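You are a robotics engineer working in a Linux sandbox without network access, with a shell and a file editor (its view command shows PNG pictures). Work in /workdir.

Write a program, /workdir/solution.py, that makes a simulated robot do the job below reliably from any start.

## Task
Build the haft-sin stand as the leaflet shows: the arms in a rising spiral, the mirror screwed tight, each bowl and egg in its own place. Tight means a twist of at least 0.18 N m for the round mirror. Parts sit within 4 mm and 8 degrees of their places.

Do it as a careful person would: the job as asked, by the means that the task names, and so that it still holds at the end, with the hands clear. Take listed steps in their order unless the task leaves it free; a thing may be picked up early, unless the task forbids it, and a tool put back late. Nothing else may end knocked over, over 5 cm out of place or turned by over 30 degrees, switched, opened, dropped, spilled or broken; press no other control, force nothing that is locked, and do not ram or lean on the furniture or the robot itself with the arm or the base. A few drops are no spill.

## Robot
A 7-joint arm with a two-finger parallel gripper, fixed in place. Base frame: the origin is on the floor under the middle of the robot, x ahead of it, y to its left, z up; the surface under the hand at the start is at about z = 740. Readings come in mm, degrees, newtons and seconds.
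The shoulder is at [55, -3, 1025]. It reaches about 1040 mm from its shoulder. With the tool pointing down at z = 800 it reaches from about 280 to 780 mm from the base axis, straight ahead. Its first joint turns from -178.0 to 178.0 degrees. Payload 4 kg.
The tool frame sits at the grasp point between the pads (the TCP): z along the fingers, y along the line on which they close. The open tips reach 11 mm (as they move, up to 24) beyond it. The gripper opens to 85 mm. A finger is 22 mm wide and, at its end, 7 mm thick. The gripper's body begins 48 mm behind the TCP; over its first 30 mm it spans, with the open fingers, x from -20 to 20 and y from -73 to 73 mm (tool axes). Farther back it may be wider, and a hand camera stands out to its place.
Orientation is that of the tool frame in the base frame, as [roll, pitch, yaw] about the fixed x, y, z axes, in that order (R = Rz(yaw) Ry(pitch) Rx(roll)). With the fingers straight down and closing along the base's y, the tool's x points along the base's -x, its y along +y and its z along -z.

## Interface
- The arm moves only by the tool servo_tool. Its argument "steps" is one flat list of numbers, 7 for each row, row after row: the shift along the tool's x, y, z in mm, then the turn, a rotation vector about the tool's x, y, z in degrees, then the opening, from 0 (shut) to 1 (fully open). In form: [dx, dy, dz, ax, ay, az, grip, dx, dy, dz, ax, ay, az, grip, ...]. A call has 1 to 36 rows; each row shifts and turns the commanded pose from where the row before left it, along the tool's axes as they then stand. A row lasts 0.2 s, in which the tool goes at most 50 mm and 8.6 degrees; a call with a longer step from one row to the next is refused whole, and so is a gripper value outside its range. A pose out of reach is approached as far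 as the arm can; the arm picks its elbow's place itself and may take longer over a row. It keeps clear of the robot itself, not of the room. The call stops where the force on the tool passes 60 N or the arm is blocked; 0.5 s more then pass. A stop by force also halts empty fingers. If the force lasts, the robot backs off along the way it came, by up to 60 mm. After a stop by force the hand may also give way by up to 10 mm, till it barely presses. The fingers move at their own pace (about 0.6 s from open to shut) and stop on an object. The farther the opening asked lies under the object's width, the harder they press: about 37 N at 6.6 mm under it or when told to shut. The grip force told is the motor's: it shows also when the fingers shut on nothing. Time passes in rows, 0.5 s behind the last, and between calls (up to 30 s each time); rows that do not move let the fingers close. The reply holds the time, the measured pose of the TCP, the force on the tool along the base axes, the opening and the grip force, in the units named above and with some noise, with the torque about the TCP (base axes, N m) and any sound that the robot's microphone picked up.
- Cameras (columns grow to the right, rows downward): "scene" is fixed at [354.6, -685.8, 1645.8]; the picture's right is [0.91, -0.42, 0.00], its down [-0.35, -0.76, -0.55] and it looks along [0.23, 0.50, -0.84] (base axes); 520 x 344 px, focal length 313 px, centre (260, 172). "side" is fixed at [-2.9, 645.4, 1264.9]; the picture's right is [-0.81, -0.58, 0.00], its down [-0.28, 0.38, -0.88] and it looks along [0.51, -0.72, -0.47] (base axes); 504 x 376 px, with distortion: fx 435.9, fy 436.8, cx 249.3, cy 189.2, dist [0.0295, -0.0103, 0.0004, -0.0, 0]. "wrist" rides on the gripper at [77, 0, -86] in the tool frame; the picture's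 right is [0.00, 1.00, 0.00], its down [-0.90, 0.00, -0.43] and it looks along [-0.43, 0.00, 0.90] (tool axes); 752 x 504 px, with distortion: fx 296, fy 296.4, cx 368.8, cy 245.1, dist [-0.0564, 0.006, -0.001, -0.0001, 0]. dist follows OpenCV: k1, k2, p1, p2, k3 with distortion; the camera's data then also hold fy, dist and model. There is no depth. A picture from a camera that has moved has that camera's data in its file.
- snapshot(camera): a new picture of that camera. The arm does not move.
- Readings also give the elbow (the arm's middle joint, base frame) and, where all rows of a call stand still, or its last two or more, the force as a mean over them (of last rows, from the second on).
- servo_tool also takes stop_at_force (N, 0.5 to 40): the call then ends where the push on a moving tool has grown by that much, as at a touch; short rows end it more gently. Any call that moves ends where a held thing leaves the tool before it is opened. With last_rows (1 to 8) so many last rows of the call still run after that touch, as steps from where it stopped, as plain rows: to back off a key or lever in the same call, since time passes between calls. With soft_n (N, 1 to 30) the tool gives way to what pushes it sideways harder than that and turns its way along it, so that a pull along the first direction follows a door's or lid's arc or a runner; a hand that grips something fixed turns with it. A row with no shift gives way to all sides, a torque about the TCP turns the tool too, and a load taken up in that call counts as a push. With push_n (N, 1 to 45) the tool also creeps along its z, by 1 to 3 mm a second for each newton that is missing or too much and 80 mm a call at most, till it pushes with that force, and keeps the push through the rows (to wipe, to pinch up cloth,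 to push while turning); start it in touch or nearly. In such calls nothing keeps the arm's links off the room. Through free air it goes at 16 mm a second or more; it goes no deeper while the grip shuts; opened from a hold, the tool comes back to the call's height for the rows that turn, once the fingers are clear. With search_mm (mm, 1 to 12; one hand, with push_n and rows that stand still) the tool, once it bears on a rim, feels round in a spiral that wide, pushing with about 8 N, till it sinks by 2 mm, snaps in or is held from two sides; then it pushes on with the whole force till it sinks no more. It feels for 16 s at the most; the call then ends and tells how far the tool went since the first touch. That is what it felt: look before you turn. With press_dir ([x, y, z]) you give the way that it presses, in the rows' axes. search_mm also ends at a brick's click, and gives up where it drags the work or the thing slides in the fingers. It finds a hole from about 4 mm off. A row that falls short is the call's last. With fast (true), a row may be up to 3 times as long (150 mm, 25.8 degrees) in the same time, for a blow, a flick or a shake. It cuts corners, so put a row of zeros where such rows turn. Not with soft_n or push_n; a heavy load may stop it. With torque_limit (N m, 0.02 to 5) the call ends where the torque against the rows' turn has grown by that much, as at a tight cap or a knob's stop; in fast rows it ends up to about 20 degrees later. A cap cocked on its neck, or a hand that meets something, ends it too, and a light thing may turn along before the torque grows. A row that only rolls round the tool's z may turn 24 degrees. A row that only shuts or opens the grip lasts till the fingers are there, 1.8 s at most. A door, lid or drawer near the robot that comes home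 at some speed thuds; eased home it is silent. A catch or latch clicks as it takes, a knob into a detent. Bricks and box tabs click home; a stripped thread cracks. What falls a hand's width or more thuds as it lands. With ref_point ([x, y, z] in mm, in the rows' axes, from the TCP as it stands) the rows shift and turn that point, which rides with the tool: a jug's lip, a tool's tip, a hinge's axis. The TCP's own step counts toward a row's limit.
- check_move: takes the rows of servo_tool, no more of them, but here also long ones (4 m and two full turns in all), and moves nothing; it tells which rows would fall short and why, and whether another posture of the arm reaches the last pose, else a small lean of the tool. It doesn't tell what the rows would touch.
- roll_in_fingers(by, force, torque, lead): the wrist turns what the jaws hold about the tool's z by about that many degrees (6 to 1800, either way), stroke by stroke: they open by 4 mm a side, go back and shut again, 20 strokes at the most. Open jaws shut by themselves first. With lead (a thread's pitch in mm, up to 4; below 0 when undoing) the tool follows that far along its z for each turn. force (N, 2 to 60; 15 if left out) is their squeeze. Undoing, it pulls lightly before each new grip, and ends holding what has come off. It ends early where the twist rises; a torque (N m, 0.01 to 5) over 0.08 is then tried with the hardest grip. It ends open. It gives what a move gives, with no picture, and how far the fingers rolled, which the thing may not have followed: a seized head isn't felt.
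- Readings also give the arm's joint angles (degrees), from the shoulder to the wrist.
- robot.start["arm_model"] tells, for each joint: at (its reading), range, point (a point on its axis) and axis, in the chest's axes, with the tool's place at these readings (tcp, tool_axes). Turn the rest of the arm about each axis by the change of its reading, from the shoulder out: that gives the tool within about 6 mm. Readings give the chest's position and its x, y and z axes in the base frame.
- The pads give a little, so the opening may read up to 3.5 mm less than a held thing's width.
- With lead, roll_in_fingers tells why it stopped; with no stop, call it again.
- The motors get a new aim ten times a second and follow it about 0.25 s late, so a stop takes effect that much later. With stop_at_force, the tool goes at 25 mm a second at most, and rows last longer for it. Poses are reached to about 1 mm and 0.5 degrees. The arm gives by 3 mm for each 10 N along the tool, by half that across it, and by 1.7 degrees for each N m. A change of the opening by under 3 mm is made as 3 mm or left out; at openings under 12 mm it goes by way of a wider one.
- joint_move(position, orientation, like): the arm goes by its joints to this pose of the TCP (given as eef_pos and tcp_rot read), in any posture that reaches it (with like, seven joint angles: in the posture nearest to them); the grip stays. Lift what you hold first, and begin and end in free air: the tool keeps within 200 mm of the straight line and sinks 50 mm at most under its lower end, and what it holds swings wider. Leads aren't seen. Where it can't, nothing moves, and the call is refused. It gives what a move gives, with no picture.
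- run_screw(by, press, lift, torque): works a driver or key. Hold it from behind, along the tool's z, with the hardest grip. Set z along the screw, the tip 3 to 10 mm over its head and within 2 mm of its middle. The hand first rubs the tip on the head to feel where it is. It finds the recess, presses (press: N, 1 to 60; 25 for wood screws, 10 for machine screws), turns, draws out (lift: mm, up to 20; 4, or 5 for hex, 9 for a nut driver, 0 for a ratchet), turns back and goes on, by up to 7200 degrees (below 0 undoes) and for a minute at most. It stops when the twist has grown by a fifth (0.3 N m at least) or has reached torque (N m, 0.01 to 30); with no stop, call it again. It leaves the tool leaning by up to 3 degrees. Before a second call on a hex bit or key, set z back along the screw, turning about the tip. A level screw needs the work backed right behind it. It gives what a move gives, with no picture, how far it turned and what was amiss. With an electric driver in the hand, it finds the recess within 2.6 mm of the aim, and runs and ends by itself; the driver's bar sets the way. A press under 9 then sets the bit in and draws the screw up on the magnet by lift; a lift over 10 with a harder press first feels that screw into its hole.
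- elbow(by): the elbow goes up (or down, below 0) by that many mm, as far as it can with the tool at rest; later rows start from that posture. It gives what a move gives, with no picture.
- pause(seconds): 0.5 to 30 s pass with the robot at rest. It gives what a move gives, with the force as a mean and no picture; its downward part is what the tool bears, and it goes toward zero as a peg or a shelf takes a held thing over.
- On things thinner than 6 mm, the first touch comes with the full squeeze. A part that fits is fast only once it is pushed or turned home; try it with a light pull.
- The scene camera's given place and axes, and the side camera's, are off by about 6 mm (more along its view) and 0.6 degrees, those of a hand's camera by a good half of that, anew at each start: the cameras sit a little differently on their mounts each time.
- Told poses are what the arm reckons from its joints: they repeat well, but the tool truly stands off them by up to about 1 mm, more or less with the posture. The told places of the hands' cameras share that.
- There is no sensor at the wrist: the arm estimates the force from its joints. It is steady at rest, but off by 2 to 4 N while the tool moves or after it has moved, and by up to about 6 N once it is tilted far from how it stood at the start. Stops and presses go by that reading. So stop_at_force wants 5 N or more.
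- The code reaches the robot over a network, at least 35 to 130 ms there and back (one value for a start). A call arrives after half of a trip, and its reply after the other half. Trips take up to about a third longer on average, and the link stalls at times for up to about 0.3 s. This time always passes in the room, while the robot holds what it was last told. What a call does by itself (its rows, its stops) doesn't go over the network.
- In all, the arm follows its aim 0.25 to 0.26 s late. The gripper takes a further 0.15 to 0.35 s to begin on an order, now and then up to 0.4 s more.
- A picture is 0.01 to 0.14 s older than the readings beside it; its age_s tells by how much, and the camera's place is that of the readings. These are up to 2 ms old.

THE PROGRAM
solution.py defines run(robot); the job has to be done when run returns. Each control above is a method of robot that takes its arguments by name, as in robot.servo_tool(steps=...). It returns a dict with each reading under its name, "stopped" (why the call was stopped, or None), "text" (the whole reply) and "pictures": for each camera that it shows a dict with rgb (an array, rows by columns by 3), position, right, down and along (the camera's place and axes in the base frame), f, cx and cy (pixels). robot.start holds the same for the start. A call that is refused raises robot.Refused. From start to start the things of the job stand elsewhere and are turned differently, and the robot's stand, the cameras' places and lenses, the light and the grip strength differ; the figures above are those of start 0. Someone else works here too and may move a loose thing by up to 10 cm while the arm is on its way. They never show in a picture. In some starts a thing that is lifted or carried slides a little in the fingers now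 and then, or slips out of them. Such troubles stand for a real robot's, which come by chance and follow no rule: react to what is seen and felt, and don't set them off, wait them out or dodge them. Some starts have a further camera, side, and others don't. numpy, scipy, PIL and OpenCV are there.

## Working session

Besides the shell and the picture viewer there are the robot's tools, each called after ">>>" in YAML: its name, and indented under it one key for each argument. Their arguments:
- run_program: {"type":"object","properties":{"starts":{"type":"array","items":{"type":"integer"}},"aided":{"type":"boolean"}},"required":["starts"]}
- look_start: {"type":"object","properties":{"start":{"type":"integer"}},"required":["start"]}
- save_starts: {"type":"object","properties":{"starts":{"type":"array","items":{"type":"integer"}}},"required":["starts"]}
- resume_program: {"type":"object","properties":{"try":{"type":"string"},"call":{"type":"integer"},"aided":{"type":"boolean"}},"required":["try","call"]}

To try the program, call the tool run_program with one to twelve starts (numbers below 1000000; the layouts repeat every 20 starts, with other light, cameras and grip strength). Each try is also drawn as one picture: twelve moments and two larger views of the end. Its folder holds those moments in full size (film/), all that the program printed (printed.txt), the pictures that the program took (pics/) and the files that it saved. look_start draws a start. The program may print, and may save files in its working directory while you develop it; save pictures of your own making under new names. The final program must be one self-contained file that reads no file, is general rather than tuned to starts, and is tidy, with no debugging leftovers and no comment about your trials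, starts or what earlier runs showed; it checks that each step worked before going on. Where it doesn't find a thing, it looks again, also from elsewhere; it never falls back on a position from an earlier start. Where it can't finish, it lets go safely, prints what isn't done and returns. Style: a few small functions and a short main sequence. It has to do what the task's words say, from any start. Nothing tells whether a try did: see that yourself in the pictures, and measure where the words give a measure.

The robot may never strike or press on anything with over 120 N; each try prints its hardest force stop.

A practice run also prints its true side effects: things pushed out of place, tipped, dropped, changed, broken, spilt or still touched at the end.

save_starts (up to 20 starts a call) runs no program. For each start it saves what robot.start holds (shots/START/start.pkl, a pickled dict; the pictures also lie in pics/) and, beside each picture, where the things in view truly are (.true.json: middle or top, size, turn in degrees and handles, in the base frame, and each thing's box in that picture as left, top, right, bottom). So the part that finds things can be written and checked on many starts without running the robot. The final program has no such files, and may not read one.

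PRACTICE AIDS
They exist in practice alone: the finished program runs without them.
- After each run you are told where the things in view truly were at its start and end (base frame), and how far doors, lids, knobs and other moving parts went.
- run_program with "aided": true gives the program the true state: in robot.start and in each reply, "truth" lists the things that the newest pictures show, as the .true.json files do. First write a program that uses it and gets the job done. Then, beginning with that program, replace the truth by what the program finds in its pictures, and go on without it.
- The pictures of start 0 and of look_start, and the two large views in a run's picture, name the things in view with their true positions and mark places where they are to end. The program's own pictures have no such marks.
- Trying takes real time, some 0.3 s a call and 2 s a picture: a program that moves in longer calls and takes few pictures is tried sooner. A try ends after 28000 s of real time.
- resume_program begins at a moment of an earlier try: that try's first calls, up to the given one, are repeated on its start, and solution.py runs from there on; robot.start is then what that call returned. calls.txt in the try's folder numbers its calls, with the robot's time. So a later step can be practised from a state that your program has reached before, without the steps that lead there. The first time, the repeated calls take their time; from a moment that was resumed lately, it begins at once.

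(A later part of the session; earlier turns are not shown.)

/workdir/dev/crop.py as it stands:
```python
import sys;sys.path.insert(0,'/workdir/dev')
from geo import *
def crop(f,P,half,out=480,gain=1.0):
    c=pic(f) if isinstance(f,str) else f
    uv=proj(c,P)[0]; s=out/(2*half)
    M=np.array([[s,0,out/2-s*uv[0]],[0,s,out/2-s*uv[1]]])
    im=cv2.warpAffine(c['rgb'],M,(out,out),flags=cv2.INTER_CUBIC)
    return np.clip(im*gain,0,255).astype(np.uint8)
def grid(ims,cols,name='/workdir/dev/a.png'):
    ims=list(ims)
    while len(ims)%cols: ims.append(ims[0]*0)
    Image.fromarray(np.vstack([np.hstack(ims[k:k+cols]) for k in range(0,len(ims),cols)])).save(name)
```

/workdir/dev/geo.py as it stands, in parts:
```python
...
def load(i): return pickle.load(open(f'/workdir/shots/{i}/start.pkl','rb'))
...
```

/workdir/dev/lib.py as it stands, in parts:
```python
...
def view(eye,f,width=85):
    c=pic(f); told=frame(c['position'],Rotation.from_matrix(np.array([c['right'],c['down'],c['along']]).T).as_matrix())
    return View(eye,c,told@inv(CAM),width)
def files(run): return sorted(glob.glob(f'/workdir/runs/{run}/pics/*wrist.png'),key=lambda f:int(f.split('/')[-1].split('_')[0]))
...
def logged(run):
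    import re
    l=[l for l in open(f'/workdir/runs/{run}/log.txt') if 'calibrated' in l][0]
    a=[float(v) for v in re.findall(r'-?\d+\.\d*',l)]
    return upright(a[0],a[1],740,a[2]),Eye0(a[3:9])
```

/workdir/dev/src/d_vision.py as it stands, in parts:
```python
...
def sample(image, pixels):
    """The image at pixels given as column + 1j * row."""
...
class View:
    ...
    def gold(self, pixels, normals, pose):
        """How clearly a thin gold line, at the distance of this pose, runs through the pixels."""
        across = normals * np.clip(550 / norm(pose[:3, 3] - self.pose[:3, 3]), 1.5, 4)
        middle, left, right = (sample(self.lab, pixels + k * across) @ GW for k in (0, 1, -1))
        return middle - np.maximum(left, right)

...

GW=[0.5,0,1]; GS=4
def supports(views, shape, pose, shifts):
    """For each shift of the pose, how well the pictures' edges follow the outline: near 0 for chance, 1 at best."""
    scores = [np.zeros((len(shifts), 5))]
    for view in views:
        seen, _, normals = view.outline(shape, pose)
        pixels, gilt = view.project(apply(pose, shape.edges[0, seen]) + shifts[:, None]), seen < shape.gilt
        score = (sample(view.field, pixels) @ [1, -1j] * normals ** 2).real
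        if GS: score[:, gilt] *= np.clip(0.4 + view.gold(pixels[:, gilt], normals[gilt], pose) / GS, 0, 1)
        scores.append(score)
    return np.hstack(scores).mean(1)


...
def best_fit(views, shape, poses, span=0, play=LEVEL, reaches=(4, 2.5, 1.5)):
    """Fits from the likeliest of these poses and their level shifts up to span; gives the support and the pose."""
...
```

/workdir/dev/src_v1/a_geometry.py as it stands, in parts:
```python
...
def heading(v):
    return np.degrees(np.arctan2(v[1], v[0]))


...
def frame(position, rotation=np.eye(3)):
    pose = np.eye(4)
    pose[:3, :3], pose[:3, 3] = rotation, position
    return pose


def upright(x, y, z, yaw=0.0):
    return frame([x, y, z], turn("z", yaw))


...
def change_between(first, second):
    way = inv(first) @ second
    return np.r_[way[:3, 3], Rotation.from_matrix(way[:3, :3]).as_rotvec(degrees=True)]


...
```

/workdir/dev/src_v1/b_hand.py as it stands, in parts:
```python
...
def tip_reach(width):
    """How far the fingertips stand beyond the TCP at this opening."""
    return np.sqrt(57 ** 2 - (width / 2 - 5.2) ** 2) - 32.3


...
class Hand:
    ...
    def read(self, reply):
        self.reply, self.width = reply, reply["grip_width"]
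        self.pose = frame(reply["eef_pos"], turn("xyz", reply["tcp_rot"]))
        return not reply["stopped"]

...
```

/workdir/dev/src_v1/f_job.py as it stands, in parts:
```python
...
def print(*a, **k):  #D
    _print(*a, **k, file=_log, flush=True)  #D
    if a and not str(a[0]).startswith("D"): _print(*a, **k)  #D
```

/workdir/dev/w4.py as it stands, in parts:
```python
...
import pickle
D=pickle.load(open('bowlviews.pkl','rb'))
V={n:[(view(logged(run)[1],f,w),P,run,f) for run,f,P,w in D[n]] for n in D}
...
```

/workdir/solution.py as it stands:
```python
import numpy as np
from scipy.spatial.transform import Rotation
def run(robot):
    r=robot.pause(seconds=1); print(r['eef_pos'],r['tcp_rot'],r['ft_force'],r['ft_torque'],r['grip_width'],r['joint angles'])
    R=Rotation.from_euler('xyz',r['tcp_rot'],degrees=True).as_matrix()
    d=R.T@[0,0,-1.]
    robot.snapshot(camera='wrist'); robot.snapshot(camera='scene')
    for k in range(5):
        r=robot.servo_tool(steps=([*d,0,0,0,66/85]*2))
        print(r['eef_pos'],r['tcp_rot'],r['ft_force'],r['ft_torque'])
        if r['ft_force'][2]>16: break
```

```bash
cd /workdir/dev; python - <<'E'
p='src/d_vision.py'; s=open(p).read()
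s=s.replace("GW=[0.5,0,1]; GS=4\n","").replace("sample(self.lab, pixels + k * across) @ GW","sample(self.lab, pixels + k * across)[..., 2]").replace("if GS: score","score").replace("/ GS, 0, 1","/ 6, 0, 1")
open(p,'w').write(s)
E
cat > w5.py <<'E'
from lib import *
import pickle
D=pickle.load(open('bowlviews.pkl','rb'))
for n in D:
    S=FILLED.get(n,BOWL); out=[]
    for run,f,P,w in D[n]:
        if w!=66: continue
        F=files(run); e=logged(run)[1]; v0=view(e,f,66); v=view(e,F[F.index(f)+1],56)
        if v.tool[2,3]>1000: continue
        held=inv(v0.tool)@upright(*(v0.tool[:3,3]+(tip_reach(56)-6)*v0.tool[:3,2]-27*UP),heading(v0.tool[:,0]))
        pose=v.tool@held
        s,p=best_fit([v],S,[pose@frame(z*UP) for z in range(-14,3)],0,(1.5,.5,1.5,0,1.5,0))
        c=change_between(pose,p); out.append('%s %.2f x%.1f z%.1f t%.1f'%(run[9:],s,c[0],c[2],c[4]))
    print(n,' | '.join(out))
E
time OMP_NUM_THREADS=1 python w5.py
```

```text
sprouts 1 0.78 x-0.4 z-0.4 t0.1 | 2 0.80 x0.5 z-0.8 t0.2 | 4 0.75 x-1.2 z-1.0 t0.4 | 10 0.62 x3.5 z-11.1 t-2.8 | 12 0.56 x-1.6 z-0.9 t6.6 | 14 0.55 x-0.9 z-3.3 t4.9 | 15 0.79 x0.3 z-0.4 t-0.1 | 16 0.74 x-0.0 z-3.3 t-0.8 | 7 0.77 x0.0 z-8.2 t0.0
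samanu 1 0.73 x0.0 z0.8 t-0.5 | 2 0.78 x1.6 z-0.3 t0.1 | 4 0.72 x0.1 z-0.3 t1.2 | 5 0.75 x1.3 z0.7 t-1.3 | 6 0.72 x-0.9 z-0.1 t0.5 | 12 0.74 x0.8 z-1.3 t0.6 | 13 0.76 x1.4 z0.1 t-0.2 | 14 0.80 x0.8 z0.6 t-0.2 | 15 0.76 x0.6 z0.5 t-0.6 | 16 0.69 x0.1 z-0.3 t0.2 | 7 0.66 x1.4 z-0.7 t0.0 | 8 0.75 x0.0 z1.1 t0.2
senjed 1 0.72 x-0.3 z0.7 t0.2 | 2 0.69 x0.3 z-0.1 t0.4 | 4 0.65 x0.0 z0.1 t0.4 | 5 0.67 x-0.4 z-0.4 t0.8 | 6 0.72 x-1.2 z-0.3 t0.2 | 10 0.68 x-0.2 z0.4 t0.4 | 12 0.69 x-0.1 z-0.6 t0.4 | 13 0.72 x0.2 z-6.1 t0.7 | 14 0.74 x-0.2 z-0.2 t0.1 | 15 0.70 x0.6 z-0.2 t0.3 | 16 0.69 x0.3 z0.1 t-0.0 | 7 0.71 x0.7 z0.7 t0.2 | 8 0.70 x0.5 z0.5 t-0.4
garlic 1 0.60 x0.4 z-0.7 t-1.4 | 2 0.65 x1.4 z0.9 t-1.0 | 4 0.64 x0.3 z-0.4 t-0.3 | 5 0.63 x2.1 z0.3 t-2.4 | 6 0.61 x0.8 z0.1 t-1.1 | 10 0.65 x-0.6 z-0.5 t-0.1 | 12 0.63 x0.4 z-0.2 t-0.9 | 13 0.62 x1.1 z0.8 t-1.1 | 14 0.65 x0.6 z-0.9 t-0.4 | 15 0.63 x2.5 z0.1 t-1.7 | 16 0.61 x1.9 z-1.1 t-1.6 | 7 0.65 x0.9 z0.2 t-0.9 | 8 0.59 x1.7 z0.2 t-1.3
apple 1 0.77 x2.2 z-1.1 t-2.8 | 2 0.71 x0.8 z-0.5 t-0.5 | 4 0.64 x0.6 z-0.2 t-1.1 | 5 0.80 x-1.0 z-1.6 t1.7 | 6 0.68 x0.5 z0.4 t-1.0 | 10 0.66 x0.0 z0.1 t-0.4 | 13 0.66 x0.4 z-0.9 t-0.3 | 14 0.76 x0.9 z1.1 t-1.2 | 15 0.69 x1.3 z0.3 t-1.4 | 7 0.70 x0.8 z-0.7 t-0.2 | 8 0.79 x1.6 z-1.7 t-3.2
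sumac 1 0.68 x-0.5 z1.0 t-0.1 | 2 0.78 x-0.5 z0.4 t1.2 | 4 0.70 x0.3 z0.3 t0.7 | 6 0.75 x-0.4 z0.6 t0.4 | 10 0.73 x1.0 z0.9 t-0.1 | 12 0.70 x-0.7 z0.8 t0.6 | 13 0.75 x1.1 z0.7 t0.2 | 14 0.80 x0.2 z0.4 t0.4 | 15 0.77 x-0.1 z0.7 t0.2 | 7 0.64 x0.8 z0.1 t0.1 | 8 0.74 x0.4 z0.2 t-0.6
coins 1 0.79 x-0.3 z0.2 t-0.1 | 2 0.75 x0.0 z0.1 t0.7 | 4 0.76 x-0.9 z0.8 t0.6 | 6 0.77 x0.4 z0.8 t-0.0 | 10 0.81 x-0.8 z0.7 t0.4 | 12 0.80 x0.6 z1.0 t-0.1 | 13 0.66 x2.0 z-0.8 t-1.3 | 14 0.80 x0.3 z0.8 t-0.5 | 8 0.79 x0.4 z0.4 t-0.2
real	0m17.684s
user	0m17.374s
sys	0m0.621s
```

```bash
cd /workdir/dev; sed -i 's/,0,(1.5,.5,1.5,0,1.5,0))/,3,(1.5,.5,1.5,0,0,0))/; s/ t%.1f//; s/,c\[4\]))/))/' w5.py; time OMP_NUM_THREADS=1 python w5.py; cat pl.py | head -50
```

```text
sprouts 1 0.78 x-0.4 z-0.6 | 2 0.79 x0.8 z-0.7 | 4 0.75 x-1.5 z-2.2 | 10 0.78 x6.7 z-0.2 | 12 0.60 x4.0 z-8.0 | 14 0.81 x8.0 z-1.1 | 15 0.79 x0.3 z-0.3 | 16 0.74 x0.2 z-1.8 | 7 0.77 x-0.0 z-8.3
samanu 1 0.73 x-0.5 z0.4 | 2 0.78 x1.7 z-0.2 | 4 0.70 x1.6 z0.8 | 5 0.75 x-0.4 z-0.5 | 6 0.73 x-0.3 z0.3 | 12 0.74 x1.4 z-0.8 | 13 0.76 x1.2 z-0.1 | 14 0.81 x0.6 z0.4 | 15 0.76 x-0.0 z0.1 | 16 0.69 x0.5 z0.1 | 7 0.66 x1.4 z-0.7 | 8 0.74 x0.3 z1.4
senjed 1 0.72 x-0.1 z0.8 | 2 0.68 x0.5 z0.1 | 4 0.65 x0.4 z0.4 | 5 0.66 x0.5 z0.2 | 6 0.72 x-0.9 z-0.2 | 10 0.68 x0.2 z0.6 | 12 0.68 x0.4 z-0.3 | 13 0.72 x1.0 z-5.5 | 14 0.74 x-0.2 z-0.1 | 15 0.70 x0.8 z-0.1 | 16 0.69 x0.2 z0.0 | 7 0.71 x0.9 z0.8 | 8 0.70 x0.0 z0.3
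garlic 1 0.61 x-0.8 z-1.1 | 2 0.65 x0.4 z0.7 | 4 0.64 x-0.0 z-0.5 | 5 0.62 x0.2 z-0.7 | 6 0.62 x-0.3 z-0.4 | 10 0.65 x-0.6 z-0.5 | 12 0.64 x-0.4 z-0.5 | 13 0.60 x-0.1 z0.3 | 14 0.65 x0.4 z-0.9 | 15 0.62 x0.7 z-1.0 | 16 0.60 x0.6 z-0.8 | 7 0.63 x0.3 z0.4 | 8 0.60 x0.5 z-0.3
apple 1 0.77 x0.1 z-1.0 | 2 0.71 x0.5 z-0.3 | 4 0.65 x-0.0 z0.0 | 5 0.79 x0.1 z-2.0 | 6 0.68 x-0.5 z-0.6 | 10 0.68 x0.0 z0.8 | 13 0.67 x0.3 z-0.8 | 14 0.77 x0.1 z1.1 | 15 0.70 x0.7 z0.7 | 7 0.72 x0.6 z-0.8 | 8 0.80 x-0.6 z-1.5
sumac 1 0.68 x-0.7 z0.9 | 2 0.78 x0.9 z1.3 | 4 0.70 x1.2 z1.0 | 6 0.75 x0.1 z0.9 | 10 0.73 x0.9 z0.8 | 12 0.68 x-0.1 z1.1 | 13 0.75 x1.6 z1.1 | 14 0.79 x0.8 z0.8 | 15 0.77 x0.2 z0.9 | 7 0.65 x1.0 z0.4 | 8 0.74 x-0.4 z-0.4
coins 1 0.79 x-0.4 z0.1 | 2 0.74 x0.8 z0.6 | 4 0.75 x-0.2 z1.3 | 6 0.77 x0.4 z0.8 | 10 0.80 x-0.3 z1.2 | 12 0.80 x0.4 z0.9 | 13 0.66 x0.4 z-2.2 | 14 0.79 x-0.2 z0.4 | 8 0.79 x0.1 z0.1
import re,sys
for l in open(sys.argv[1]):
    m=re.findall(r'\[([^\]]*)\]',l)
    if len(m)>3: print(l.split()[0], m[0].split(',')[2], m[1].split(',')[2], m[3].split(',')[2], l.split(' w ')[1][:4], '*' if 'stopped' in l else '', re.sub(r"'mean force[^']*'",'',l[l.index(' w ')+8:].strip())[1:-1][:90], end=' | ')
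real	0m14.368s
user	0m14.208s
sys	0m0.511s
```

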